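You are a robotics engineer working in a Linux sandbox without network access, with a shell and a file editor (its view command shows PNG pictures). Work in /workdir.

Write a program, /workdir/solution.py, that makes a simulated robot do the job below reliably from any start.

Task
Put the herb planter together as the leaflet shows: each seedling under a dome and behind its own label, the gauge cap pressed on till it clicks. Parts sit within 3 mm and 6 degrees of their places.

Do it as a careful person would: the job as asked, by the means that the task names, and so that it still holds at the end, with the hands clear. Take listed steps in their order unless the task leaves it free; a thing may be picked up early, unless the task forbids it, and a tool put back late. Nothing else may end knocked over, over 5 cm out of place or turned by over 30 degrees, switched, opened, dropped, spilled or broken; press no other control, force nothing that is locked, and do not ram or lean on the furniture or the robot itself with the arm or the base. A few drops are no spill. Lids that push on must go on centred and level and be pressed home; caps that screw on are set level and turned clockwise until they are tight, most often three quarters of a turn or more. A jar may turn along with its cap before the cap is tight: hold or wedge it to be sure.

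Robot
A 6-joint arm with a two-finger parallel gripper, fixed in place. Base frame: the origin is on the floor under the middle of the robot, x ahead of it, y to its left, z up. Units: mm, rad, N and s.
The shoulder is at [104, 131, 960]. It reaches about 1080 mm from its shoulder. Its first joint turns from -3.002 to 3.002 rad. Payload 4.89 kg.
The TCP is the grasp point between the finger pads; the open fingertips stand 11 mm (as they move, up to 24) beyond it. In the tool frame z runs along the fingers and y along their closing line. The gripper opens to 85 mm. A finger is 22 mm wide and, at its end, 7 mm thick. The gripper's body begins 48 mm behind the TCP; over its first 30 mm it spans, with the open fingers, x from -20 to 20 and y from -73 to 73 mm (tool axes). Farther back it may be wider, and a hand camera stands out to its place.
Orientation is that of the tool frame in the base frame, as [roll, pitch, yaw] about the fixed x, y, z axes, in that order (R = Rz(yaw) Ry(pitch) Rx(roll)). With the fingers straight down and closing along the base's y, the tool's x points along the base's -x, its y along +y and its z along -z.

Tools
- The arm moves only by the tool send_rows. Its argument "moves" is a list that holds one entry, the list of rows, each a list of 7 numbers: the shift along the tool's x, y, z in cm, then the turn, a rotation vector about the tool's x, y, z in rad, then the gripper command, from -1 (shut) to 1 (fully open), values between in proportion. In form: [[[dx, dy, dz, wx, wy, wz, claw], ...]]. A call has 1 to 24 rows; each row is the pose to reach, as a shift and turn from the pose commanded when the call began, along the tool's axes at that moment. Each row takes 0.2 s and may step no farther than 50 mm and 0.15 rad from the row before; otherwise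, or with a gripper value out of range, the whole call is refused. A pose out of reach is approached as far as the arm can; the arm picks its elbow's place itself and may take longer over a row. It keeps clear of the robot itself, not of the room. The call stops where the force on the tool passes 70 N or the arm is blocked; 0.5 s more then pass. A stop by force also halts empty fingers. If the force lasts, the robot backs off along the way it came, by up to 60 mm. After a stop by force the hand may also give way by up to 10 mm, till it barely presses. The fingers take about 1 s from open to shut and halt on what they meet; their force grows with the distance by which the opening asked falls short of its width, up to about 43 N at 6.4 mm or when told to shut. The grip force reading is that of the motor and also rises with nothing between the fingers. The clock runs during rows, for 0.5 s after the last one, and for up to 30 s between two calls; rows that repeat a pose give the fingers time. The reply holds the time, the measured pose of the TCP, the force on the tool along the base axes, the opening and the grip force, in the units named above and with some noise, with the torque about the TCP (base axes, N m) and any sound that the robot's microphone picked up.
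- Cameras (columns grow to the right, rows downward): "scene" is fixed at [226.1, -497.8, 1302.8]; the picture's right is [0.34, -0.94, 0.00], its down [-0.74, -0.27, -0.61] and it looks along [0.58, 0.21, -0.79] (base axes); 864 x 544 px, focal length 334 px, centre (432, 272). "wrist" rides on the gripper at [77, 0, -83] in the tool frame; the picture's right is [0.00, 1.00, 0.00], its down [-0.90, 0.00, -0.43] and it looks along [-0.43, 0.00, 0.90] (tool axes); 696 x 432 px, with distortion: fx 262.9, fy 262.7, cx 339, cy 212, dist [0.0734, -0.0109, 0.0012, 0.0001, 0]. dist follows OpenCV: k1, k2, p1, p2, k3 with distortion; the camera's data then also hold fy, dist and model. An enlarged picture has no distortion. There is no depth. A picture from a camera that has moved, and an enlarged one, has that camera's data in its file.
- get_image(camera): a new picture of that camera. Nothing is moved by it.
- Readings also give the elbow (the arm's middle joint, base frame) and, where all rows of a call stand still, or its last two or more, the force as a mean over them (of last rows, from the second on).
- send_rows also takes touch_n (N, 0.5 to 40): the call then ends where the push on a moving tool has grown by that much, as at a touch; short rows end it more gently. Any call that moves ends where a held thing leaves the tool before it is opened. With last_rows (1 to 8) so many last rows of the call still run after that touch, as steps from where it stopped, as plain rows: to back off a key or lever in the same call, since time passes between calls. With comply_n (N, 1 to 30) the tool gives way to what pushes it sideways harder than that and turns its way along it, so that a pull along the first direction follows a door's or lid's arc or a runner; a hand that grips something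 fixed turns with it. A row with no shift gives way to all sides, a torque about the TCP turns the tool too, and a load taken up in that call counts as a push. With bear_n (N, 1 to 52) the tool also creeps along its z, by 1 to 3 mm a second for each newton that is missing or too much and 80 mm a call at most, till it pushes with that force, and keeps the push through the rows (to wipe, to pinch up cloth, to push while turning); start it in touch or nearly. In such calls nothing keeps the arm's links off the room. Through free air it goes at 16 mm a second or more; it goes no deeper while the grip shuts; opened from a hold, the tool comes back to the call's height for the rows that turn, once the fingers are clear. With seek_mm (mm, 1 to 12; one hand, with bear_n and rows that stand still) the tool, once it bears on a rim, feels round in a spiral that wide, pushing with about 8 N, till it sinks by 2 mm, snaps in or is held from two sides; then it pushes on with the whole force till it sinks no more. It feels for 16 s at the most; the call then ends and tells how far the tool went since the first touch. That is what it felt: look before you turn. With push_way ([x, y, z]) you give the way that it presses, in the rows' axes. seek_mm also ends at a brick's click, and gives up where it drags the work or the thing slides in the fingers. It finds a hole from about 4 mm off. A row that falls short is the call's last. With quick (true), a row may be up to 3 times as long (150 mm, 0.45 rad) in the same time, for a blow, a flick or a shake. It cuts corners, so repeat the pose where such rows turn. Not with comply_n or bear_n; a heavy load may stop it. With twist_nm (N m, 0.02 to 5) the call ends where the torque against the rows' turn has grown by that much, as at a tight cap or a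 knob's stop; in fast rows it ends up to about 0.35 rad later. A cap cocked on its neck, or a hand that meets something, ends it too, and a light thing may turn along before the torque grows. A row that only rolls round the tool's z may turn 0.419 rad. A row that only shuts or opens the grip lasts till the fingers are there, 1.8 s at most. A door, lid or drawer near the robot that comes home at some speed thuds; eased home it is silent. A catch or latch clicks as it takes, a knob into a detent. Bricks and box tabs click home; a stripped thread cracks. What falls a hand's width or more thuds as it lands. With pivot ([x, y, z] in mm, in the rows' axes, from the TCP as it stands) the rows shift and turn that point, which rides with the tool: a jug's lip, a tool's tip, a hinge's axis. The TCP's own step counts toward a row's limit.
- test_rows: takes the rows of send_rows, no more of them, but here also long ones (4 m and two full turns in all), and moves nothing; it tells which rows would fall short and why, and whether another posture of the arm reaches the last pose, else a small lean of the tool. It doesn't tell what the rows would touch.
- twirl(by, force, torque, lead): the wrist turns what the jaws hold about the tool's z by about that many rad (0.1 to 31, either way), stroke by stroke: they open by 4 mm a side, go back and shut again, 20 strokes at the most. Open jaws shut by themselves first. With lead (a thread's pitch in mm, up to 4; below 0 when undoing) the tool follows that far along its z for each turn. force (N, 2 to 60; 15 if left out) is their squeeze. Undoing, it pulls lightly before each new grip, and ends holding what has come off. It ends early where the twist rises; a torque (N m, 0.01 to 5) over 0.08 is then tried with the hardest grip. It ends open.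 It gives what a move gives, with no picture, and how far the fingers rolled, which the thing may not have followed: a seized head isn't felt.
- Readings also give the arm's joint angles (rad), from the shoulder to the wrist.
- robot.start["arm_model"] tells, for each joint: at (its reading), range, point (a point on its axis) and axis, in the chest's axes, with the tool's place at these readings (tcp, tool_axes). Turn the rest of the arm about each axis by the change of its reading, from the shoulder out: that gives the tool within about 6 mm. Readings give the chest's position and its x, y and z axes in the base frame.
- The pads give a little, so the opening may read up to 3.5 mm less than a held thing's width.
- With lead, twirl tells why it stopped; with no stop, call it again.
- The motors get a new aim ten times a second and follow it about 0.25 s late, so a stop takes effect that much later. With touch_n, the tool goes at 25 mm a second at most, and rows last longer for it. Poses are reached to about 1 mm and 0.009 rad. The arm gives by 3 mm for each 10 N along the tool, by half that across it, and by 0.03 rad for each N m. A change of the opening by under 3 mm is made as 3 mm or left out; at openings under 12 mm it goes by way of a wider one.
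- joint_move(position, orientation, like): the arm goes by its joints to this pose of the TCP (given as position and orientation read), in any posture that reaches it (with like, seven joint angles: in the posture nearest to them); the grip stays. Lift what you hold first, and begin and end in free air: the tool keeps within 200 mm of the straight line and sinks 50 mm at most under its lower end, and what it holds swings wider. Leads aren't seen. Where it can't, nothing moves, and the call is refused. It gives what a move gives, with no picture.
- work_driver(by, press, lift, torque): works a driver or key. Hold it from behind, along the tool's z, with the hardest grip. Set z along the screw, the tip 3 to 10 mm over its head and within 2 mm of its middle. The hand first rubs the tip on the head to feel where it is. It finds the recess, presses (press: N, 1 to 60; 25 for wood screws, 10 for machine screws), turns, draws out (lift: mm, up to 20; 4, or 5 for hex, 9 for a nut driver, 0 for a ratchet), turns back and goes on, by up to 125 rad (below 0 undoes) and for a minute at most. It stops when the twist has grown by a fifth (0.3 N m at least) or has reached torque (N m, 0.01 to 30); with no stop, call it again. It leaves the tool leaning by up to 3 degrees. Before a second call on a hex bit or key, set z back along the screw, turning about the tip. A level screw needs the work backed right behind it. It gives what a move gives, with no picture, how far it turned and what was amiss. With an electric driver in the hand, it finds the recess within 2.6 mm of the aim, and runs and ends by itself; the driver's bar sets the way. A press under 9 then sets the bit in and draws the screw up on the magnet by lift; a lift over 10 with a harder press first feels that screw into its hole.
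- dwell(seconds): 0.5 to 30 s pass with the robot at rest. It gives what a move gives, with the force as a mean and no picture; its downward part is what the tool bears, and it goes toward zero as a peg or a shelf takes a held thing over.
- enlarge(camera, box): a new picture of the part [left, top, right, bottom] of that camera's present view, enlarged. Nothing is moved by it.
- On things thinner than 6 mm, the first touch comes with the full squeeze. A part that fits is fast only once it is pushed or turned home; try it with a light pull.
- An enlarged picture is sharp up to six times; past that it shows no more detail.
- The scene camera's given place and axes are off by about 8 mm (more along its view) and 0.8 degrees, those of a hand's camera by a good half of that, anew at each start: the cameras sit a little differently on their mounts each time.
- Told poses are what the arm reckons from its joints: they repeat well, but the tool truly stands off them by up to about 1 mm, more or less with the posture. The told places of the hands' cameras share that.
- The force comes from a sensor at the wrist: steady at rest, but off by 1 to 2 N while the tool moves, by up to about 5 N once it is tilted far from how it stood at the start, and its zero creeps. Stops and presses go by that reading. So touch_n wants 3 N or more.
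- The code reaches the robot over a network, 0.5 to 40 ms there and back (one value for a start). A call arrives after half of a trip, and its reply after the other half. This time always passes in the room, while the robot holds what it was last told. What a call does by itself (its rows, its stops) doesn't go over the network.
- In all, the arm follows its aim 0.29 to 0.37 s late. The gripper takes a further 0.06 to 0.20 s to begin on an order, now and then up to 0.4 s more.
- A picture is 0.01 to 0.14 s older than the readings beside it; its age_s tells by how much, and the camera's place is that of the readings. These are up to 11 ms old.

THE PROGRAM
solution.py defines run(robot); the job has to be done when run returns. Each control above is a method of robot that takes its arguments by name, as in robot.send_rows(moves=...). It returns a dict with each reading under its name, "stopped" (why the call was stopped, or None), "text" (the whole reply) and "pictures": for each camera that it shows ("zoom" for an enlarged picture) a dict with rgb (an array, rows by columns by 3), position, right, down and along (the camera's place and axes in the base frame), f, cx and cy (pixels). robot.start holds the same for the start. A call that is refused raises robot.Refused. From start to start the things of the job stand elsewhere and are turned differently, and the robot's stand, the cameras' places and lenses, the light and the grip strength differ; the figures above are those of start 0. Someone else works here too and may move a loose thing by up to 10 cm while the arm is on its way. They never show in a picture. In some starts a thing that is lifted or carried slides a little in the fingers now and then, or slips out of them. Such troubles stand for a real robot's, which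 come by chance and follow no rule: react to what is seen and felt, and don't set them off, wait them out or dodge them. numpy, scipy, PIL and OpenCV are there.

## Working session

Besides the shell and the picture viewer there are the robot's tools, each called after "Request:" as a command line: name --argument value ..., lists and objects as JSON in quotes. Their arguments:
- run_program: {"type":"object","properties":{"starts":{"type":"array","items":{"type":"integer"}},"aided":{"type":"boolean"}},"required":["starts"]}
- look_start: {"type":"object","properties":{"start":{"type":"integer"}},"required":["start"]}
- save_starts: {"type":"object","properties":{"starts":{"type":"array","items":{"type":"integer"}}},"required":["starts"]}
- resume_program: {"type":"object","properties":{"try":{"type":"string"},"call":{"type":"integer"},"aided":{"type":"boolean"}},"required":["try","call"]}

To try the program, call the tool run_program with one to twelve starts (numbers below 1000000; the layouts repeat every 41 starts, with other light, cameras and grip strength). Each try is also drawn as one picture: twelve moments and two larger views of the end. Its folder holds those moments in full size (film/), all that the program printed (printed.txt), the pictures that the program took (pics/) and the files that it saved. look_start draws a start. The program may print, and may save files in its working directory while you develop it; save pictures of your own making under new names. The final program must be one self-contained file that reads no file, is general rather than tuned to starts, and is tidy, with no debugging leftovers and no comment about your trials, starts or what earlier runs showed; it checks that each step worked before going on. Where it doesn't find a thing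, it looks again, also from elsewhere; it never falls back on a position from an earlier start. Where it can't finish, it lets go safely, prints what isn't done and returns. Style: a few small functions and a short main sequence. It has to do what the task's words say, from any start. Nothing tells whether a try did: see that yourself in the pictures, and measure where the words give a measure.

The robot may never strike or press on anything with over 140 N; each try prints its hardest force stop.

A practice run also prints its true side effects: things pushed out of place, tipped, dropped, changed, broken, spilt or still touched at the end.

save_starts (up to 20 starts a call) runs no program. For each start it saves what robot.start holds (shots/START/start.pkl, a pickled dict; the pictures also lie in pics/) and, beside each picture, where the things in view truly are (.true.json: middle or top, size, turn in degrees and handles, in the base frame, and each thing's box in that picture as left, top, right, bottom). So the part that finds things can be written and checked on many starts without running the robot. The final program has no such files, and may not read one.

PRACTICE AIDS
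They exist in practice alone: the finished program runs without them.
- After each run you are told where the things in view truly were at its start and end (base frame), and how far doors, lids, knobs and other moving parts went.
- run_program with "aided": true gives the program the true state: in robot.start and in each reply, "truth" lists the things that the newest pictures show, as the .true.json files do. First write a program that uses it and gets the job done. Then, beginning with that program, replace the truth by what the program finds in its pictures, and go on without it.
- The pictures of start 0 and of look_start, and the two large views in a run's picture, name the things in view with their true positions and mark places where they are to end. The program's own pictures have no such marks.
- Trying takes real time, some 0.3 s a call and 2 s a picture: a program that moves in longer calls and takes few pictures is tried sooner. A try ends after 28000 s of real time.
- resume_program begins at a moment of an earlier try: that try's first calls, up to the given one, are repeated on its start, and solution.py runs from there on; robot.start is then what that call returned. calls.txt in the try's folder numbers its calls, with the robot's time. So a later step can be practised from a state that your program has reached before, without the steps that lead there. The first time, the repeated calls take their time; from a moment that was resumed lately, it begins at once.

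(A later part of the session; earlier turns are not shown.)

```bash
cd /workdir && wc -l src/*.py && cat src/a_geometry.py src/b_shapes.py src/c_arm.py
```

```text
   74 src/a_geometry.py
  265 src/b_shapes.py
  105 src/c_arm.py
   56 src/collect.py
  333 src/d_vision.py
  129 src/e_plan.py
  264 src/f_bench.py
  314 src/g_job.py
  161 src/z_debug.py
 1701 total
"""Assembles the herb planter in the leaflet's order, guided by the hand camera and by touch.

Lengths are in mm and poses are 4x4 matrices. A part's frame has its origin in the middle of its
foot and z up. The planter's frame has x toward the gauge and y toward the back.
"""
import re
from collections import Counter
from contextlib import suppress
from dataclasses import dataclass, replace
from itertools import cycle, islice, product
from operator import itemgetter

import cv2
import numpy as np
from numpy.linalg import inv, norm
from scipy.linalg import block_diag
from scipy.ndimage import maximum_filter
from scipy.optimize import least_squares
from scipy.spatial.transform import Rotation

X, Y, Z = np.eye(3)
DEG = np.pi / 180


class Trouble(Exception):
    """A step could not be done."""


# ---------------------------------------------------------------- geometry

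def frame(place=(0, 0, 0), turn=(0, 0, 0)):
    pose = np.eye(4)
    pose[:3, :3] = Rotation.from_rotvec(turn).as_matrix()
    pose[:3, 3] = place
    return pose


def spin(angle):
    return frame(turn=angle * Z)


def shifted(pose, by):
    return frame(by) @ pose


def apply(pose, points):
    return points @ pose[:3, :3].T + pose[:3, 3]


def unit(v):
    return v / np.maximum(norm(v, axis=-1, keepdims=True), 1e-9)


def turn_of(pose):
    return Rotation.from_matrix(pose[:3, :3]).as_rotvec()


def heading(v):
    return np.arctan2(v[1], v[0])


def wrap(angle):
    return (angle + np.pi) % (2 * np.pi) - np.pi


def facing(pose, back):
    """The pose, or the same turned by half a turn, whichever has its y that way."""
    return pose @ spin(np.pi * (pose[:3, 1] @ back < 0))


def leaning(tilt):
    """The tool pointing down, its camera toward +x and its fingers leaning that way by tilt."""
    return frame(turn=np.pi * X) @ frame(turn=tilt * Y)



# ---------------------------------------------------------------- shapes

def ring(z, radius, x=0.0, y=0.0):
    """A level circle as an array of (point, direction) pairs."""
    angle = np.linspace(0, 2 * np.pi, int(20 + radius), endpoint=False)[:, None]
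    out = np.cos(angle) * X + np.sin(angle) * Y
    return np.stack([(x, y, z) + radius * out, np.cross(Z, out)], axis=1)


def line(start, end):
    way = np.subtract(end, start)
    count = int(2.2 * np.sqrt(norm(way)))
    points = start + way * (np.arange(count)[:, None] + 0.5) / count
    return np.stack([points, np.tile(unit(way), (count, 1))], axis=1)


def loop(*corners):
    return np.vstack([line(a, b) for a, b in zip(corners, corners[1:] + corners[:1])])


def rectangle(x0, x1, y0, y1, z):
    return loop((x0, y0, z), (x1, y0, z), (x1, y1, z), (x0, y1, z))


def signed_distance(excess):
    return norm(np.maximum(excess, 0), axis=0) + np.minimum(np.max(excess, axis=0), 0)


@dataclass
class Cone:
    z0: float
    r0: float
    z1: float
    r1: float
    colour: str = ""
    bore: float = -1e3
    outlined: bool = True

    def __post_init__(self):
        radius = max(self.r0, self.r1)
        self.low, self.high = (-radius, -radius, self.z0), (radius, radius, self.z1)

    def distance(self, points):
        r, z = np.hypot(points[..., 0], points[..., 1]), points[..., 2]
        radius = np.interp(z, (self.z0, self.z1), (self.r0, self.r1))
        return signed_distance(np.stack([np.maximum(r - radius, self.bore - r), np.maximum(self.z0 - z, z - self.z1)]))

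    def skin(self):
        shares = np.linspace(0.15, 0.85, 2 + int((self.z1 - self.z0) / 15))
        rings = [ring(self.z0 + t * (self.z1 - self.z0), self.r0 + t * (self.r1 - self.r0)) for t in shares]
        rings += [ring(z, (max(self.bore, 0) + r) / 2) for z, r in ((self.z0, self.r0), (self.z1, self.r1))]
        return np.vstack(rings)[::2, 0]

    def outline(self, eye):
        """The two straight edges that show from the eye."""
        radius = self.r0 + (self.r1 - self.r0) * (eye[2] - self.z0) / (self.z1 - self.z0)
        if not self.outlined or abs(radius) > 0.8 * norm(eye[:2]):
            return []
        sides = [spin(heading(eye) + sign * np.arccos(radius / norm(eye[:2])))[:3, 0] for sign in (1, -1)]
        return [line(self.r0 * side + self.z0 * Z, self.r1 * side + self.z1 * Z) for side in sides]


@dataclass
class Box:
    low: tuple
    high: tuple
    colour: str = ""

    def distance(self, points):
        return signed_distance(np.moveaxis(np.maximum(self.low - points, points - self.high), -1, 0))

    def skin(self):
        faces = []
        for axis in range(3):
            marks = [np.linspace(a, b, 2 * int(np.sqrt(b - a) / 1.7 + 1) + 1)[1::2] for a, b in zip(self.low, self.high)]
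            marks[axis] = self.low[axis], self.high[axis]
            faces += product(*marks)
        return np.array(faces, float)

    def corners(self):
        return np.array(list(product(*zip(self.low, self.high))), float)

    def outline(self, eye):
        return []


@dataclass
class Grip:
    """A way to hold a part: from `foot` upward (or `across`) over `length`, where it is `width` thick.

    The hand comes `wide` open, leaning by one of the `tilts` and turned by one of the `turns`, with
    the pads at most `deepest` past the part's axis. It feels its way `sink` further down and goes
    through the `closing` openings. The part may `sway` between the pads by about that angle, and a
    `soft` one is held so lightly that the fingers cannot feel it. A grip of higher `cost` is a second choice.
    """
    foot: tuple
    length: float
    width: float
    wide: float
    closing: tuple = (0,)
    slack: float = 8
    tilts: range = range(0, 91, 5)
    turns: range = range(0, 360, 10)
    deepest: float = np.inf
    sink: float = 0
    sway: float = 0.03
    soft: bool = False
    cost: float = 0
    across: float = 0

    def holds(self, reading):
        firm = reading["finger_force"] > 1.5 and 0.5 * self.width < reading["gripper_width"] < self.width + 3.5
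        return firm or self.soft


@dataclass(eq=False)
class Shape:
    """A kind of thing: the poses it `rests` in as laid out, and those it `falls` into.

    Its colour covers the share `cover` of its coloured solids.
    """
    name: str
    colour: str
    solids: list
    edges: list = ()
    rests: list = ()
    grips: list = ()
    holder: "Shape" = None
    falls: list = ()
    cover: float = 1

    def __post_init__(self):
        self.round = isinstance(self.solids[0], Cone)
        self.skin = np.vstack([solid.skin() for solid in self.solids])
        self.hull = np.vstack([self.skin] + [solid.corners() for solid in self.solids if isinstance(solid, Box)])
        self.paint = np.vstack([solid.skin() for solid in self.solids if solid.colour == self.colour])
        self.middle = (self.skin.min(axis=0) + self.skin.max(axis=0)) / 2
        self.size = norm(self.skin - self.middle, axis=1).max()


@dataclass(eq=False)
class Thing:
    shape: Shape
    pose: np.ndarray
    match: float = 0

    @property
    def middle(self):
        return apply(self.pose, self.shape.middle)

    @property
    def upright(self):
        return self.pose[2, 2] > 0.8

    @property
    def in_holder(self):
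        return self.shape.holder and self.upright and abs(self.pose[2, 3] - self.shape.rests[0][2, 3]) < 3

    def distance(self, points):
        local = apply(inv(self.pose), points)
        return np.min([solid.distance(local) for solid in self.shape.solids], axis=0)


TABLE = 740.0
SPARE = 1000
FLIP = frame(turn=np.pi * X)
POT_XS, POT_PITCH, HOLE_Y, GAUGE_X, SLOT_Y = (-104, -32, 40), 72, 14, 108, -37


def standing(height=0):
    return frame((TABLE + height) * Z)


def lying(z0, r0, z1, r1):
    """The pose in which two rings of a round part lie on the table, its top toward +x."""
    slope = np.arctan2(r1 - r0, z1 - z0)
    return frame((TABLE + r0 * np.cos(slope) - z0 * np.sin(slope)) * Z, (np.pi / 2 - slope) * Y)


def gentle_grip(squeeze, tilts, sway):
    """Closes on a seedling in the hand's smallest steps, then stays still for the fingers to settle."""
    closing = squeeze + 6.2, squeeze + 3.1, *[squeeze] * 4
    return Grip((0, 0, 45), 15, 31, 50, closing, slack=11, tilts=tilts, sway=sway, soft=True)


def seedling(name, colour, crown):
    """A root plug under a crown. Upright pads meet a broad crown before they meet the plug."""
    grips = [gentle_grip(31.7 if crown.r0 > 10 else 30.3, range(0, 26, 5), 0), gentle_grip(30.3, range(30, 91, 5), 0.1)]
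    return Shape(name, colour, [Cone(0, 11.5, 59.5, 16.1), crown], [ring(59.5, 16.1), ring(0, 11.5)],
                 [standing(5)], grips, PLUG_SOCKET, falls=[lying(0, 11.5, 59.5, 16.1)], cover=0.5)


def label(name, colour):
    """A plate on a stem, lettered on both faces. It is held by its faces or, lying flat, by its edges."""
    edges = [loop((-23, y, 24), (23, y, 24), (23, y, 48), (-23, y, 48)) for y in (-1.5, 1.5)]
    edges += [line((x, y, 4), (x, y, 24)) for x, y in product((-6, 6), (-1.5, 1.5))]
    edges += [line((side * x, -1.5, z), (side * x, 1.5, z)) for side in (1, -1) for x, z in ((6, 0), (23, 24), (23, 48))]
    by_edges = dict(tilts=range(50, 91, 5), turns=range(90, 360, 180), deepest=-0.5, sink=2.5)
    grips = [Grip((0, 0, 30), 18, 2.7, 22, slack=11, turns=range(0, 360, 180)), Grip((0, 0, 20), 30, 46, 56, **by_edges),
             Grip((0, 0, 0), 22, 12, 21, cost=SPARE, **by_edges),
             *(Grip((7.5 * side, 0, 36), 22, 24, 33, cost=SPARE, across=side, **by_edges) for side in (1, -1))]
    return Shape(name, colour, [Box((-23, -1.5, 24), (23, 1.5, 48), colour), Box((-6, -1.5, 0), (6, 1.5, 24), colour)],
                 edges, [standing(10)], grips, LABEL_SOCKET, falls=[standing(1.5) @ frame(turn=90 * DEG * Y) @ spin(90 * DEG)])


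PLUG_SOCKET = Shape("socket", "", [Cone(0, 18.7, 22.3, 18.7, bore=15.6)], [ring(22.3, 15.6), ring(22.3, 18.7), ring(0, 19)])
GAUGE_SOCKET = Shape("socket", "", [Cone(-1, 11, 23, 11)])
LABEL_SOCKET = Shape("socket", "", [Box((-8, -3, -1), (8, 3, 17))])
TRAY = Shape("tray", "clear", [Box((-105, -29, 0), (105, 29, 5), "clear")]
             + [Box((x - 17, -17, 5), (x + 17, 17, 27), "clear") for x in (-72, 0, 72)])
BOARD = Shape("board", "clear", [Box((-115, -15, 0), (115, 75, 8), "clear"), Box((-107, -6, 10), (107, 6, 24), "clear")]
              + [Box((x - r, 56 - r, 10), (x + r, 56 + r, 34), "clear") for x, r in ((-40, 14), (40, 10))])
TROUGH = Shape("trough", "sage",
               [Box((-150, -60, 0), (150, 60, 6), "sage")]
               + [Box((-150, y, 6), (150, y + 4, 69.2), "sage") for y in (-60, 56)]
               + [Box((x, -60, 6), (x + 4, 60, 69.2), "sage") for x in (-150, 146)],
               [rectangle(-150, 150, -60, 60, 69.2), rectangle(-146, 146, -56, 56, 69.2)],
               [standing()])
DECK = Shape("deck", "white",
             [Box((-143, -53, 0), (143, 53, 5), "white"), Box((-133.7, -44, 5), (69.7, -30, 20), "white")],
             [rectangle(-143, 143, -53, 53, 5), ring(5, 10.65, GAUGE_X, HOLE_Y)]
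             + [ring(5, 21.2, x, HOLE_Y) for x in POT_XS]
             + [rectangle(x - 6.85, x + 6.85, SLOT_Y - 1.8, SLOT_Y + 1.8, 20) for x in POT_XS],
             [standing()],
             [Grip((-5, SLOT_Y, 8), 12, 14.1, 34, slack=5, tilts=range(0, 41, 5), turns=range(0, 360, 180)),
              Grip((4, HOLE_Y, 1), 9, 35.8, 56, tilts=range(0, 41, 5), turns=range(90, 360, 180), cost=300)],
             falls=[standing(53 * np.sin(lean)) @ frame(turn=side * lean * X) for lean in (0.5, 0.95) for side in (1, -1)])
LEAFLET = Shape("leaflet", "paper", [Box((-210, 0, 0), (210, 3, 305), "paper"), Box((-210, 3, 50), (210, 90, 200), "clear")],
                [line((-210, 0, 0), (210, 0, 0))] + [line((x, 0, 0), (x, 0, 200)) for x in (-210, 210)],
                [frame((TABLE + 3) * Z, -30 * DEG * X)])
POT = Shape("pot", "clay",
            [Cone(0, 16, 46.6, 20.5, "clay"), Cone(46.6, 26.85, 50, 26.85, "clay", 17.35, outlined=False),
             Cone(46.6, 26.85, 57.9, 26.9, "clay", 24.9)],
            [ring(57.9, 26.9), ring(57.9, 25.3), ring(46.6, 26.85), ring(50, 17.35), ring(0, 16)],
            [standing()],
            [Grip((0, 0, 46), 11, 52, 72, closing=(48,), slack=6),
             Grip((0, 0, 46), 11, 52, 61, closing=(48,), slack=6, turns=range(0, 360, 5), deepest=3, cost=300),
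             Grip((0, 0, 20), 22, 37.5, 54, closing=(34,), cost=SPARE)],
            falls=[lying(0, 16, 46.6, 26.85), standing(58) @ FLIP])
SEEDLINGS = [seedling("basil seedling", "leaf", Cone(72, 14, 88, 8, "leaf", outlined=False)),
             seedling("purple basil seedling", "purple", Cone(72, 14, 88, 8, "purple", outlined=False)),
             seedling("chive seedling", "blade", Cone(62, 5, 94, 9, "blade", outlined=False))]
TUBE = Shape("gauge tube", "blue", [Cone(0, 7, 4, 10, "blue"), Cone(4, 10, 88, 10, "blue", 6.5)],
             [ring(88, 10), ring(88, 8), ring(0, 7)],
             [standing(10)], [Grip((0, 0, 64), 24, 19.5, 40)] + [Grip((0, 0, z), 24, 19.5, 29, cost=SPARE) for z in (4, 34, 64)],
             GAUGE_SOCKET, falls=[lying(0, 10, 88, 10)])
FLOAT = Shape("gauge float", "red", [Cone(0, 5.5, 30, 5.5), Cone(30, 2, 90.7, 2), Cone(90.7, 5.5, 105.2, 5.5, "red")],
              [ring(105.2, 5.5), ring(90.7, 5.5), ring(30, 5.5)],
              [standing(10)], [Grip((0, 0, 89), 17, 10.8, 32, deepest=3.5)]
              + [Grip((0, 0, z), 22, width, width + 9, deepest=3.5, cost=SPARE) for z, width in ((0, 10.8), (49, 3.8), (88, 10.8))],
              GAUGE_SOCKET, falls=[lying(0, 5.5, 105, 5.5)])
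CAP = Shape("gauge cap", "blue",
            [Cone(0, 13, 10.7, 13, "blue"), Cone(10.7, 10.5, 49.7, 10.5, "clear"), Cone(49.7, 10.5, 53.3, 10.1, "blue", outlined=False)],
            [ring(0, 13), ring(10.7, 13), ring(49.7, 10.5), ring(53.3, 10.1)],
            [standing(), lying(0, 13, 54, 10.5)], [Grip((0, 0, 20), 34, 20.7, 42), Grip((0, 0, 14), 40, 20.7, 30, cost=SPARE)],
            falls=[standing(53.3) @ FLIP])
DOME = Shape("dome", "white",
             [Cone(0, 23.65, 55.6, 23.65, "clear"), Cone(55.6, 23.65, 64.6, 7.3, "clear", outlined=False),
              Cone(64.6, 7.3, 74, 7.4, "white")],
             [ring(55.6, 23.65), ring(0, 23.65), ring(64.6, 7.3), ring(74, 7.4)],
             [standing()], [Grip((0, 0, 65.5), 9.5, 15.3, 36), Grip((0, 0, 20), 30, 47, 58, closing=(44,), cost=SPARE)],
             falls=[lying(0, 23.65, 55.6, 23.65), lying(55.6, 23.65, 72.5, 7.4)])
LABELS = [label("basil label", "green"), label("purple basil label", "purple"), label("chive label", "yellow")]

# ---------------------------------------------------------------- the arm

BASE = np.array([60.0, 0.0, 960.0])
UPPER_ARM, FOREARM, WRIST_ASIDE, WRIST_LINK, HAND_LENGTH = 425.0, 392.0, 133.5, 100.0, 242.0


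@dataclass
class Posture:
    swing: float
    roll: float
    spare: float
    balls: np.ndarray


def posture(tool):
    """The first and last joint angles at a tool pose, the reach to spare, and balls that cover wrist and forearm."""
    along = tool[:3, 2]
    wrist = tool[:3, 3] - HAND_LENGTH * along - BASE
    swing = heading(wrist) - np.arcsin(min(1, WRIST_ASIDE / norm(wrist[:2])))
    out = np.array([np.cos(swing), np.sin(swing), 0])
    aside = np.cross(Z, out)
    link = unit(np.cross(along, aside))
    roll = np.arctan2(np.cross(-link, tool[:3, 0]) @ along, -link @ tool[:3, 0])
    knuckle = wrist - WRIST_LINK * link - WRIST_ASIDE * aside
    span = norm(knuckle)
    bend = np.arccos(np.clip((UPPER_ARM**2 + span**2 - FOREARM**2) / (2 * UPPER_ARM * span), -1, 1))
    rise = np.arctan2(knuckle[2], knuckle @ out) + bend
    elbow = UPPER_ARM * (np.cos(rise) * out + np.sin(rise) * Z)
    centres = np.vstack([np.linspace(elbow, knuckle, 6), np.linspace(knuckle, wrist - WRIST_LINK * link, 3),
                         wrist, wrist + 50 * along]) + BASE
    spare = min(span - 234, UPPER_ARM + FOREARM - span, 200 * (2.96 - abs(roll)), 200 * (0.93 - abs(along @ aside)))
    return Posture(swing, roll, spare, np.column_stack([centres, np.full(len(centres), 60)]))


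def reachable(tool, margin=6):
    return posture(tool).spare > margin


def glide(start, end, step, turn_step=0.14):
    """Poses on the straight way from start to end, turning the way round that the last joint allows."""
    a, b = posture(start), posture(end)
    quat = Rotation.from_matrix((end @ inv(start))[:3, :3]).as_quat()
    wanted = (b.swing - a.swing) - (b.roll - a.roll)
    twist = wanted + wrap(2 * np.arctan2(quat[2], quat[3]) - wanted)
    lean = turn_of(inv(spin(twist) @ start) @ end)
    way = end[:3, 3] - start[:3, 3]
    count = int(max(1, np.ceil(norm(way) / step), np.ceil(np.hypot(twist, norm(lean)) * 1.05 / turn_step)))
    poses = []
    for t in np.arange(1, count + 1) / count:
        pose = spin(twist * t) @ start @ frame(turn=lean * t)
        pose[:3, 3] = start[:3, 3] + way * t
        poses.append(pose)
    return poses


class Arm:
    """Sends absolute poses as rows and keeps track of the pose last commanded."""

    def __init__(self, robot):
        self.robot = robot
        self.reading = robot.start
        self.aim = self.pose
        self.opening = self.width
        self.free_moves = 1
        self.clicked = False

    @property
    def pose(self):
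        return frame(self.reading["position"], Rotation.from_euler("xyz", self.reading["orientation"]).as_rotvec())

    @property
    def width(self):
        return self.reading["gripper_width"]

    def send(self, poses, **options):
        """Runs through the poses; False if the robot stopped on the way."""
        claw = float(np.clip(self.opening / 42.5 - 1, -1, 1))
        for first in range(0, len(poses), 20):
            steps = [inv(self.aim) @ pose for pose in poses[first:first + 20]]
            rows = [[*map(float, step[:3, 3] / 10), *map(float, turn_of(step)), claw] for step in steps]
            try:
                self.reading = self.robot.send_rows(moves=[rows], **options)
            except self.robot.Refused as refusal:
                raise Trouble(f"a move was refused: {refusal}") from refusal
            self.aim = self.aim @ steps[-1]
            self.clicked |= bool(re.search("heard:.*(snap|click)", self.reading["text"]))
            if self.reading["stopped"]:
                self.aim, self.free_moves = self.pose, 1
                return False
        return True

    def move(self, target, step=40, **options):
        """Goes straight to the target in rows of that length; False if it did not get there."""
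        if not self.send(glide(self.aim, target, step) + [target], **options):
            return False
        miss = inv(self.aim) @ self.pose
        self.free_moves = self.free_moves + 1 if norm(miss[:3, 3]) < 4 else 1
        self.aim = self.aim @ frame(miss[:3, 3] / self.free_moves, turn_of(miss) / self.free_moves)
        return self.free_moves > 1

    def grip(self, opening):
        self.opening = opening
        self.send([self.aim])
```

```bash
cd /workdir && cat src/d_vision.py src/e_plan.py
```

```text
# ---------------------------------------------------------------- vision

# For each colour: its hue, how far the hue may stray, and the ranges of saturation and brightness.
COLOURS = {"sage": (145, 50, 0.05, 0.7, 0.1, 9), "clay": (13, 10, 0.5, 9, 0.05, 9), "red": (2, 13, 0.45, 9, 0.2, 9),
           "blue": (214, 22, 0.22, 9, 0.05, 9), "green": (105, 35, 0.3, 9, 0.15, 9), "leaf": (100, 30, 0.3, 9, 0.33, 9),
           "blade": (110, 40, 0.3, 9, 0.04, 0.3), "purple": (300, 40, 0.22, 9, 0.08, 9),
           "yellow": (48, 10.5, 0.52, 9, 0.2, 9), "white": (0, 360, 0.001, 0.14, 0.55, 9),
           "paper": (0, 360, 0.001, 0.24, 0.36, 9)}


def ramp(excess, softness):
    return np.clip(0.5 + excess / softness, 0, 1)


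def camera_pose(picture):
    return np.vstack([np.column_stack([picture[key] for key in ("right", "down", "along", "position")]), (0, 0, 0, 1)])


class View:
    """An enlarged picture, with maps of its edge directions and colours."""

    def __init__(self, picture, mount, balance, blockers):
        self.told = camera_pose(picture)
        self.pose, self.blockers = self.told @ mount, blockers
        self.focal, self.centre = picture["f"], np.array([picture["cx"], picture["cy"]]) - 0.5
        self.image = cv2.GaussianBlur(picture["rgb"].astype(np.float32), (0, 0), 0.8)
        self.hsv = cv2.cvtColor(np.float32(self.image * balance / 255), cv2.COLOR_RGB2HSV)
        self.colours = {}
        log = np.log(cv2.GaussianBlur(self.image, (0, 0), 0.8) + 25)
        slope = cv2.Sobel(log, -1, 1, 0, scale=1 / 8) + 1j * cv2.Sobel(log, -1, 0, 1, scale=1 / 8)
        twice = (slope**2).sum(axis=2)
        self.edges = twice / (np.abs(twice) + 0.003)
        self.edges = self.edges * 0.6 + 0.4 * (blurred(self.edges.real, 2) + 1j * blurred(self.edges.imag, 2))

    def colour(self, name):
        """How well each pixel has that colour, from 0 to 1."""
        if name not in self.colours:
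            hue, spread, palest, richest, darkest, lightest = COLOURS[name]
            h, s, v = np.moveaxis(self.hsv, 2, 0)
            self.colours[name] = (ramp(1 - abs((h - hue + 180) % 360 - 180) / spread, 0.6)
                                  * ramp((s + 0.002) / palest - 1, 0.45) * ramp(1 - s / richest, 0.8)
                                  * ramp(v / darkest - 1, 0.8) * ramp(1 - v / lightest, 0.6))
        return self.colours[name]

    def pixels(self, points):
        local = (points - self.pose[:3, 3]) @ self.pose[:3, :3]
        return local[..., :2] / np.maximum(local[..., 2:], 1) * self.focal + self.centre

    def point(self, pixel, height):
        ray = self.pose[:3, :3] @ np.append((pixel - self.centre) / self.focal, 1)
        return self.pose[:3, 3] + ray * (height - self.pose[2, 3]) / ray[2]

    def holds(self, pixels, margin=0):
        return ((pixels > margin) & (pixels < np.array(self.image.shape[1::-1]) - 1 - margin)).all(axis=-1)

    def read(self, layer, pixels):
        inside = self.holds(pixels)
        columns, rows = np.moveaxis(np.round(pixels * inside[..., None]).astype(int), -1, 0)
        return (layer[rows, columns].T * inside.T).T


def blurred(layer, sigma):
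    return cv2.GaussianBlur(np.ascontiguousarray(layer, np.float32), (0, 0), sigma)


def visible(points, eye, things):
    """Which points have nothing between them and the eye."""
    seen = np.ones(len(points), bool)
    for thing in things:
        if norm(np.cross(thing.middle - eye, unit(points - eye)), axis=1).min(initial=1e9) > thing.shape.size + 5:
            continue
        back = inv(thing.pose)
        starts = apply(back, points)
        rays = apply(back, eye) - starts + 1e-6
        for solid in (solid for solid in thing.shape.solids if solid.colour != "clear"):
            crossings = np.sort([(solid.low - starts) / rays, (solid.high - starts) / rays], axis=0)
            enter, leave = crossings[0].max(axis=1).clip(0), crossings[1].min(axis=1).clip(None, 0.8)
            hit = np.nonzero(seen & (enter < leave))[0]
            inside = starts[hit] + np.linspace(enter[hit], leave[hit], 24)[..., None] * rays[hit]
            seen[hit] = solid.distance(inside).min(axis=0) > -0.15
    return seen


class Sight:
    """The edges and coloured points of a thing that a view should show, in the thing's frame."""

    def __init__(self, thing, view, others):
        shape, eye = thing.shape, view.pose[:3, 3]
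        others = [other for other in view.blockers + others if other is not thing]
        self.view, self.colour, self.cover = view, view.colour(shape.colour), shape.cover
        whole = [thing, Thing(shape.holder, thing.pose)] if thing.in_holder else [thing]
        edges = np.vstack([edge for piece in whole for edge in piece.shape.edges]
                          + [edge for solid in shape.solids for edge in solid.outline(apply(inv(thing.pose), eye))])
        points, paint = apply(thing.pose, edges[:, 0]), apply(thing.pose, shape.paint)
        facing = visible(points, eye, whole) & (points[:, 2] > TABLE - 3)
        painted = visible(paint, eye, whole) & (thing.distance(paint + unit(eye - paint)) > 0.25)
        self.edges = edges[facing & visible(points, eye, others)]
        self.paint = shape.paint[painted & visible(paint, eye, others)]
        self.shown = min(view.holds(view.pixels(apply(thing.pose, seen))).sum() / max(there.sum(), 1)
                         for seen, there in ((self.edges[:, 0], facing), (self.paint, painted)))

    def rate(self, poses):
        """For each pose, how well the edges and the colour match the picture, each up to 1."""
        def pixels(points):
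            return self.view.pixels(points @ poses[:, :3, :3].transpose(0, 2, 1) + poses[:, None, :3, 3])

        def mean(values, at):
            return values.sum(axis=1) / np.maximum(self.view.holds(at).sum(axis=1), 0.6 * at.shape[1] + 4)

        at, paint = pixels(self.edges[:, 0]), pixels(self.paint)
        way = unit(pixels(self.edges.sum(axis=1)) - at) @ (1, -1j)
        edges = mean(-(self.view.read(self.view.edges, at) * way**2).real, at)
        return edges, np.minimum(mean(self.view.read(self.colour, paint), paint) / self.cover, 1)

    def match(self, pose):
        edges, colour = np.clip(self.rate(pose[None]), 0, 1)[:, 0]
        return edges * ramp(colour - 0.2, 0.4)


def pooled(ratings, sights):
    """The mean over several sights, each counting by how much of the thing it shows."""
    return np.average(ratings, axis=0, weights=[sight.shown + 0.05 for sight in sights])


def varied(thing, changes):
    """The thing's pose, shifted and turned about its middle by each row of changes."""
    poses = np.tile(np.eye(4), (len(changes), 1, 1))
    poses[:, :3, :3] = Rotation.from_rotvec(changes[:, 3:]).as_matrix()
    poses[:, :3, 3] = changes[:, :3] + thing.middle - poses[:, :3, :3] @ thing.middle
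    return poses @ thing.pose


def search(thing, sights, spread, rounds=6, caution=0.0):
    """Moves the thing to the best match that a narrowing random search finds; returns its rating."""
    noise = np.random.default_rng(0).normal
    best = np.zeros((1, len(spread)))
    for shrink in 0.55 ** np.arange(rounds):
        tries = np.vstack([best, np.repeat(best, 240 // len(best), axis=0) + shrink * noise(size=(240, len(spread)))])
        edges, colour = pooled([sight.rate(varied(thing, tries @ spread)) for sight in sights], sights)
        ratings = edges + np.minimum(colour, 0.4) + 0.15 * colour - caution * norm(tries, axis=1)
        best = tries[np.argsort(-ratings)[:12]]
    thing.pose = varied(thing, best[:1] @ spread)[0]
    return ratings.max()


def edge_offsets(thing, sight, reach):
    """Finds each edge within reach (mm) in the picture.

    Returns the points, the ways across their edges, and the offsets found that way, all in mm.
    """
    view = sight.view
    points = apply(thing.pose, sight.edges[:, 0])
    rays = points - view.pose[:3, 3]
    across = unit(np.cross(rays, sight.edges[:, 1] @ thing.pose[:3, :3].T))
    at = view.pixels(points)
    normal = unit(view.pixels(points + sight.edges[:, 1] @ thing.pose[:3, :3].T) - at)[:, ::-1] * (1, -1)
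    scale = ((view.pixels(points + across) - at) * normal).sum(axis=1)
    window = max(2.5, reach * np.median(abs(scale)))
    steps = np.arange(-window - 1, window + 1.01, 0.5)
    track = at[:, None] + steps[:, None] * normal[:, None]
    sideways = normal[:, None, ::-1] * (2, -2)
    profile = sum(cv2.remap(view.image, (track + k * sideways).astype(np.float32), None, cv2.INTER_LINEAR)
                  for k in (-1, 0, 1))
    slope = norm(profile[:, 2:] - profile[:, :-2], axis=2)
    peak = (slope * np.exp(-0.5 * (steps[1:-1] / window) ** 2)).argmax(axis=1).clip(1, slope.shape[1] - 2)
    before, top, after = (slope[np.arange(len(peak)), peak + k] for k in (-1, 0, 1))
    found = (top > np.maximum(before, after)) & (top > 6) & view.holds(at, window + 4)
    offsets = steps[peak + 1] + 0.25 * (before - after) / np.minimum(before - 2 * top + after, -1e-6)
    return points[found], across[found], offsets[found] / scale[found]


def refine(things, views, others, spread, mount_spread=np.zeros((6, 6)), reaches=(2.5, 1.5, 1, 0.6, 0.6)):
    """Fits the things' poses, and the camera's mount as far as it may vary, to the edges in the views."""
    spreads = block_diag(*[spread] * len(things), mount_spread)
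    strayed = np.zeros(len(spreads))
    for reach in reaches:
        slopes, offsets = [np.zeros((0, len(spreads)))], [np.zeros(0)]
        for (k, thing), view in product(enumerate(things), views):
            sight = Sight(thing, view, others)
            if len(sight.edges):
                points, across, offset = edge_offsets(thing, sight, reach)
                slope = np.zeros((len(points), spreads.shape[1]))
                slope[:, 6 * k:6 * k + 6] = np.hstack([across, np.cross(points - thing.middle, across)])
                slope[:, -6:] = -np.hstack([across @ view.pose[:3, :3],
                                            np.cross(points - view.pose[:3, 3], across) @ view.pose[:3, :3]])
                slopes.append(slope @ spreads.T)
                offsets.append(offset)
        slopes, offsets, step = np.vstack(slopes), np.hstack(offsets), np.zeros(len(spreads))
        for _ in range(5):
            weighted = slopes.T / ((0.3 * reach) ** 2 + (offsets - slopes @ step) ** 2) / 8
            step = np.linalg.solve(weighted @ slopes + np.eye(len(step)), weighted @ offsets - strayed)
        strayed += step
        *changes, mount_change = (step @ spreads).reshape(-1, 6)
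        for thing, change in zip(things, changes):
            thing.pose = varied(thing, change[None])[0]
        for view in views:
            view.pose = view.pose @ frame(mount_change[:3], mount_change[3:])
    for thing in things:
        sights = [Sight(thing, view, others) for view in views]
        thing.match = pooled([sight.match(thing.pose) for sight in sights], sights)


def refit(thing, views, others, spread, rounds=4, caution=0.0):
    """Fits a thing to the views, starting from where it is thought to be; returns its match."""
    search(thing, [Sight(thing, view, others) for view in views], spread, rounds, caution)
    refine([thing], views, others, spread)
    return thing.match


def on_level(thing, shift, turn=None):
    """The spread of poses of a thing that may have slid and turned on its level."""
    turn = 0 if thing.shape.round and thing.upright else turn or shift / thing.shape.size / 2
    return np.diag([shift, shift, 0, 0, 0, turn])


def tumbled(thing):
    """The spread of poses of a thing that may lean on others."""
    return np.diag([2 + 0.05 * thing.shape.size] * 3 + [min(0.12, 10 / thing.shape.size)] * 3)


def headings(shape, rest):
    """The resting pose turned every way that looks different, with the middle of its colour at the origin."""
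    count = 1 if shape.round and abs(rest[2, 2]) > 0.8 else 24
    return [spin(2 * np.pi * k / count) @ shifted(rest, -apply(rest, shape.paint).mean(axis=0)) for k in range(count)]


def guesses(shape, view, rest):
    """Poses at which the shape's colour forms a patch like the shape's own, the likeliest first."""
    centre, poses = apply(rest, shape.paint).mean(axis=0), headings(shape, rest)
    middle = view.point(np.array(view.image.shape[1::-1]) / 2, centre[2])
    patches = np.array([view.pixels(middle + apply(pose, shape.paint)) - view.pixels(middle) for pose in poses])
    shrink = max(1, np.percentile(norm(patches, axis=2), 95) / 12)
    layer = cv2.resize(view.colour(shape.colour), None, fx=1 / shrink, fy=1 / shrink, interpolation=cv2.INTER_AREA)
    responses = []
    for patch in patches / shrink:
        kernel = np.histogram2d(*patch.T[::-1], bins=np.arange(-30.5, 31), density=True)[0]
        kernel = blurred(kernel, 1) - blurred(kernel, min(6, 1.3 * patch.std()))
        responses.append(cv2.filter2D(layer, -1, kernel, borderType=cv2.BORDER_CONSTANT))
    responses = np.array(responses)
    peaks = (responses == maximum_filter(responses, (5, 9, 9), mode="wrap")) & (responses > max(0.04, responses.max() / 3))
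    return [shifted(poses[k], view.point((np.array([column, row]) + 0.5) * shrink, centre[2]))
            for k, row, column in np.argwhere(peaks)[np.argsort(-responses[peaks])]]


def detect(shape, view, others, rests):
    """The things of that shape that the view shows in one of the resting poses."""
    found = []
    for rest in rests:
        spread = on_level(Thing(shape, rest), 2 + 0.06 * shape.size, 0.12)
        things = [Thing(shape, pose) for pose in guesses(shape, view, rest)]
        for thing in [t for t in things if all(other.distance(t.middle) > 8 for other in others)][:12]:
            if search(thing, [Sight(thing, view, others)], spread) > 0.5:
                refine([thing], [view], others, spread)
                found.append(thing)
    return distinct(found)


def distinct(things, enough=0.12):
    """The things, best match first, without those that stand in the place of a better one."""
    kept = []
    for thing in sorted(things, key=lambda t: -t.match):
        if thing.match > enough and all(norm((thing.middle - k.middle)[:2]) > 0.6 * k.shape.size for k in kept):
            kept.append(thing)
    return kept


def stray_colour(shape, views, others, grid, near):
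    """The spots in the grid where the views agree on the shape's colour and no known thing explains it; near ones count more."""
    votes, count = np.zeros((2, len(grid)))
    for view in views:
        scale = view.focal / (view.pose[2, 3] - TABLE)
        free = np.ones(view.image.shape[:2], np.float32)
        for thing in (t for t in others if t.shape not in (TROUGH, DECK, TRAY, BOARD) or t.shape.colour == shape.colour):
            outline = cv2.convexHull(view.pixels(apply(thing.pose, thing.shape.hull)).clip(-5e3, 5e3).astype(np.int32))
            cv2.polylines(cv2.fillConvexPoly(free, outline, 0), [outline], True, 0, int(10 * scale) + 1)
        layer, sigma, at = view.colour(shape.colour) * free, 0.5 * shape.paint.std(axis=0).max() * scale, view.pixels(grid)
        votes += view.read(blurred(layer, sigma) - blurred(layer, 3 * sigma), at)
        count += view.read(free, at)
    scores, spots = votes / (count + 2) * (votes > 0.02 * (count + 2)) / (250**2 + norm((grid - near)[:, :2], axis=1) ** 2), []
    while len(spots) < 6 and scores.max() > 0:
        around = norm((grid - grid[scores.argmax()]) * (1, 1, 0.6), axis=1) < shape.size
        spots.append(grid[around & (scores > 0.7 * scores.max())].mean(axis=0))
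        scores[around] = 0
    return spots


def credibility(thing, sights, others):
    """1 for a thing that is in plain sight and rests on something; less if it is hidden, floating or sunk."""
    points = apply(thing.pose, thing.shape.hull)
    height = points[:, 2].min() - TABLE
    gap = min([height] + [other.distance(points).min() for other in others])
    return min(1, 2 * np.mean([sight.shown for sight in sights])) * ramp(16 - max(gap, -3 * height), 20)


def fit_anyhow(shape, spot, views, others, known=()):
    """The thing, standing, lying or leaning, that best matches the views and has its colour at the spot."""
    def promise(thing):
        sights = [Sight(thing, view, others) for view in views]
        return search(thing, sights, tumbled(thing), rounds=3) * (1 + credibility(thing, sights, others))

    def best_fit(poses):
        things = [Thing(shape, pose) for pose in poses]
        for thing in things:
            for scale in 1, 0.5:
                refit(thing, views, others, scale * tumbled(thing))
            thing.match *= credibility(thing, [Sight(thing, view, others) for view in views], others)
        return max(things, key=lambda thing: thing.match)

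    rough = [Thing(shape, shifted(pose, spot)) for rest in (*shape.rests, *shape.falls) for pose in headings(shape, rest)]
    best = best_fit([*(thing.pose for thing in sorted(rough, key=promise)[-5:]), *known])
    if shape is DECK:
        best = best_fit(best.pose @ frame(holes * POT_PITCH * X) for holes in (-1, 0, 1))
    return best


def fit_mount(views, sightings):
    """How the camera truly sits on the hand, from where one thing seems to lie in several views."""
    thing = Thing(sightings[0].shape, sightings[0].pose)
    points = thing.shape.skin
    pixels = [view.pixels(apply(seen.pose, points)) for view, seen in zip(views, sightings)]

    def errors(x):
        thing.pose = frame((x[6], x[7], TABLE), x[8] * Z)
        for view in views:
            view.pose = view.told @ frame(x[:3], x[3:6])
        return np.hstack([(view.pixels(apply(thing.pose, points)) - at).ravel() for view, at in zip(views, pixels)])

    guess = [*np.zeros(6), *thing.pose[:2, 3], heading(thing.pose[:3, 0])]
    errors(least_squares(errors, guess, x_scale="jac").x)
    refine([thing], views, [], np.diag([3, 3, 0.3, 0.002, 0.002, 0.03]), np.diag([3, 3, 3, 0.01, 0.01, 0.01]))
    return inv(views[0].told) @ views[0].pose, thing


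# ---------------------------------------------------------------- planning

def fingertip(opening):
    """How far the fingertips stand beyond the TCP."""
    return 11 + 53.8 * (np.sqrt(1 - ((opening / 2 - 5.2) / 57.15) ** 2) - 0.758)


def hand(opening):
    """The gripper and its camera, in the tool frame."""
    half, tip = opening / 2, fingertip(opening)
    solids = [Box((-20, -half - 42, tip - 74), (20, half + 42, tip - 60)), Box((-20, -66, -95), (20, 66, tip - 74)),
              Cone(-200, 45, -63, 43), Box((40, -20, -130), (100, 20, -86)), Box((-65, -20, -145), (-40, 20, -100))]
    for width, thickness, first, last in (11, 7.5, 0, 20), (12, 14, 20, 36), (14, 24, 36, 45), (14, 32, 45, 60):
        solids += [Box((-width, y, tip - last), (width, y + thickness, tip - first)) for y in (half, -half - thickness)]
    return Shape("hand", "", solids)


def gaps(tool, points, things, floor=TABLE):
    """The least distance of the arm and of points that ride with the tool from the floor and from each thing."""
    balls = posture(tool).balls
    points = np.vstack([apply(tool, points), balls[:, :3]])
    radii = np.pad(balls[:, 3], (len(points) - len(balls), 0))
    found = [(points[:, 2] - radii).min() - floor]
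    for thing in things:
        near = norm(points - thing.middle, axis=1) < thing.shape.size + radii + 25
        if near.any():
            found.append((thing.distance(points[near]) - radii[near]).min())
    return np.array(found)


def awkwardness(tool, points, things):
    """How cramped a working pose is; infinite if the arm cannot take it or rise from it."""
    if not all(reachable(shifted(tool, rise * Z)) for rise in (0, 110)):
        return np.inf
    room = gaps(tool, points, things)
    if room.min() < 0.5:
        return np.inf
    return (np.maximum(0, 14 - room) ** 2).sum() + 3 * posture(tool).roll ** 2


def way_out(tool):
    """The upward direction along which the open fingers pass a part on both sides."""
    return unit(Z - tool[2, 1] * tool[:3, 1])


def grasps(grip, tilt, from_below):
    """The tool poses, in the part's frame, that hold it with the fingers leaning by tilt."""
    dip, side = abs(np.sin(tilt)), np.sign(tilt)
    toward_corner = np.clip(11 - (grip.length - 9) / max(dip, 1e-3), 0, 8)
    past = (11 + toward_corner) * np.cos(tilt)
    further = (dip > 0.6) * (min(max(past, 4), grip.deepest) - past)
    contact = frame(side * further * X) @ leaning(tilt) @ frame((side * toward_corner, 0, -fingertip(grip.width)))
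    foot = frame(grip.foot, grip.across * np.pi / 2 * Y) @ frame(from_below * grip.length * Z, from_below * np.pi * X)
    return [foot @ frame((11 - toward_corner) * dip * Z) @ spin(turn * DEG) @ contact for turn in grip.turns]


def best_seating(shape, grip, grasp, seat, things):
    """The cost and the part's pose for putting it in its seat. A round part may be turned at will, a label if need be."""
    points = np.vstack([hand(grip.width + slack).hull for slack in (0, grip.slack)])
    turns = dict.fromkeys(range(0, 360, 10), 0) if shape.round else {0: 0, 180: 400} if shape in LABELS else {0: 0}
    seats = [(cost, seat @ spin(turn * DEG)) for turn, cost in turns.items()]
    return min(((cost + awkwardness(pose @ grasp, points, things), pose) for cost, pose in seats), key=itemgetter(0))


def best_grasp(part, seat, things):
    """The grip and the grasp that best suit both the part's place and its seat, or None."""
    def can_enter(tool):
        backed = [shifted(tool, back * way_out(tool)) for back in (6, 20, 40)]
        return all(reachable(pose) and gaps(pose, spread, others + [part]).min() > 0 for pose in backed)

    others, least, best = [thing for thing in things if thing is not part], np.inf, None
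    for grip in part.shape.grips:
        spread = hand(grip.wide).hull
        points = np.vstack([spread, hand(grip.width).hull])
        for tilt, side, from_below in product(grip.tilts, (-1, 1), (0, 1) if seat[2, 2] < 0.8 else (0,)):
            if (effort := grip.cost + tilt**2 / 8) >= least:
                break
            options = sorted(((awkwardness(part.pose @ grasp, points, others) + effort, grasp)
                              for grasp in grasps(grip, side * tilt * DEG, from_below)), key=itemgetter(0))
            options = (option for option in options if option[0] < least and can_enter(part.pose @ option[1]))
            for cost, grasp in islice(options, 1 if part.shape.round else 2):
                cost += best_seating(part.shape, grip, grasp, seat, others)[0]
                if cost < least:
                    least, best = cost, (grip, grasp)
    return best


def poking(spot, things):
    """The most upright tool pose that has the shut fingertips on the spot."""
    points = hand(0).hull
    poses = [frame(spot + 11 * abs(np.sin(tilt)) * Z) @ spin(turn) @ leaning(tilt) @ frame(-fingertip(0) * Z)
             for tilt, turn in product(np.arange(-70, 71, 10) * DEG, np.arange(0, 360, 15) * DEG)]
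    cost, pose = min(((awkwardness(pose, points, things) + 1e4 * (1 + pose[2, 2]), pose) for pose in poses), key=itemgetter(0))
    if cost == np.inf:
        raise Trouble("the fingertips cannot get to a part")
    return pose


def raised(tool, level, inset=0):
    """The pose lifted to that level, and drawn in toward the robot by the inset or as far as its reach demands."""
    tool = shifted(tool, max(0, level - tool[2, 3]) * Z)
    inward = unit((BASE - tool[:3, 3]) * (1, 1, 0))
    return next(filter(reachable, (shifted(tool, way * inward) for way in range(inset, 300, 10))), tool)


def route(start, goal, points, things, floor):
    """The corners of the lowest way up, across and down that keeps clear of everything."""
    def clear(a, b, height, room):
        return all(reachable(pose, 1) and gaps(pose, points, things, height).min() > room for pose in glide(a, b, 15))

    at_start, at_goal = (min(12, gaps(pose, points, things).min()) - 1 for pose in (start, goal))
    going_down = max(min(at_start, at_goal), -0.5)
    for inset, level in product((0, 50, 120), min(start[2, 3], goal[2, 3]) + np.arange(0, 400, 20)):
        a, b = raised(start, level, inset), raised(goal, level, inset)
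        if clear(a, b, floor, 14) and clear(start, a, TABLE, min(at_start, going_down)) and clear(b, goal, TABLE, going_down):
            return [a, b, goal]
    raise Trouble("no free way was found")


def viewpoints(target, distance, side, slant, turn):
    """Tool poses that look down at the target from that side, or as nearly so as the arm can; the nearest first."""
    tool = spin(side + np.pi) @ frame(turn=-slant * Y) @ spin(np.pi + turn) @ leaning(12 * DEG)
    axis = unit(np.cross(Z, BASE - target))
    for backing in range(0, 300, 20):
        sight = np.array([77, 0, -83]) + (distance + backing) * np.array([-np.sin(12 * DEG), 0, np.cos(12 * DEG)])
        poses = [frame(target, lean * DEG * axis) @ tool @ frame(-sight) for lean in sorted(range(-32, 70, 4), key=abs)]
        yield from list(filter(reachable, poses))[:1]
```

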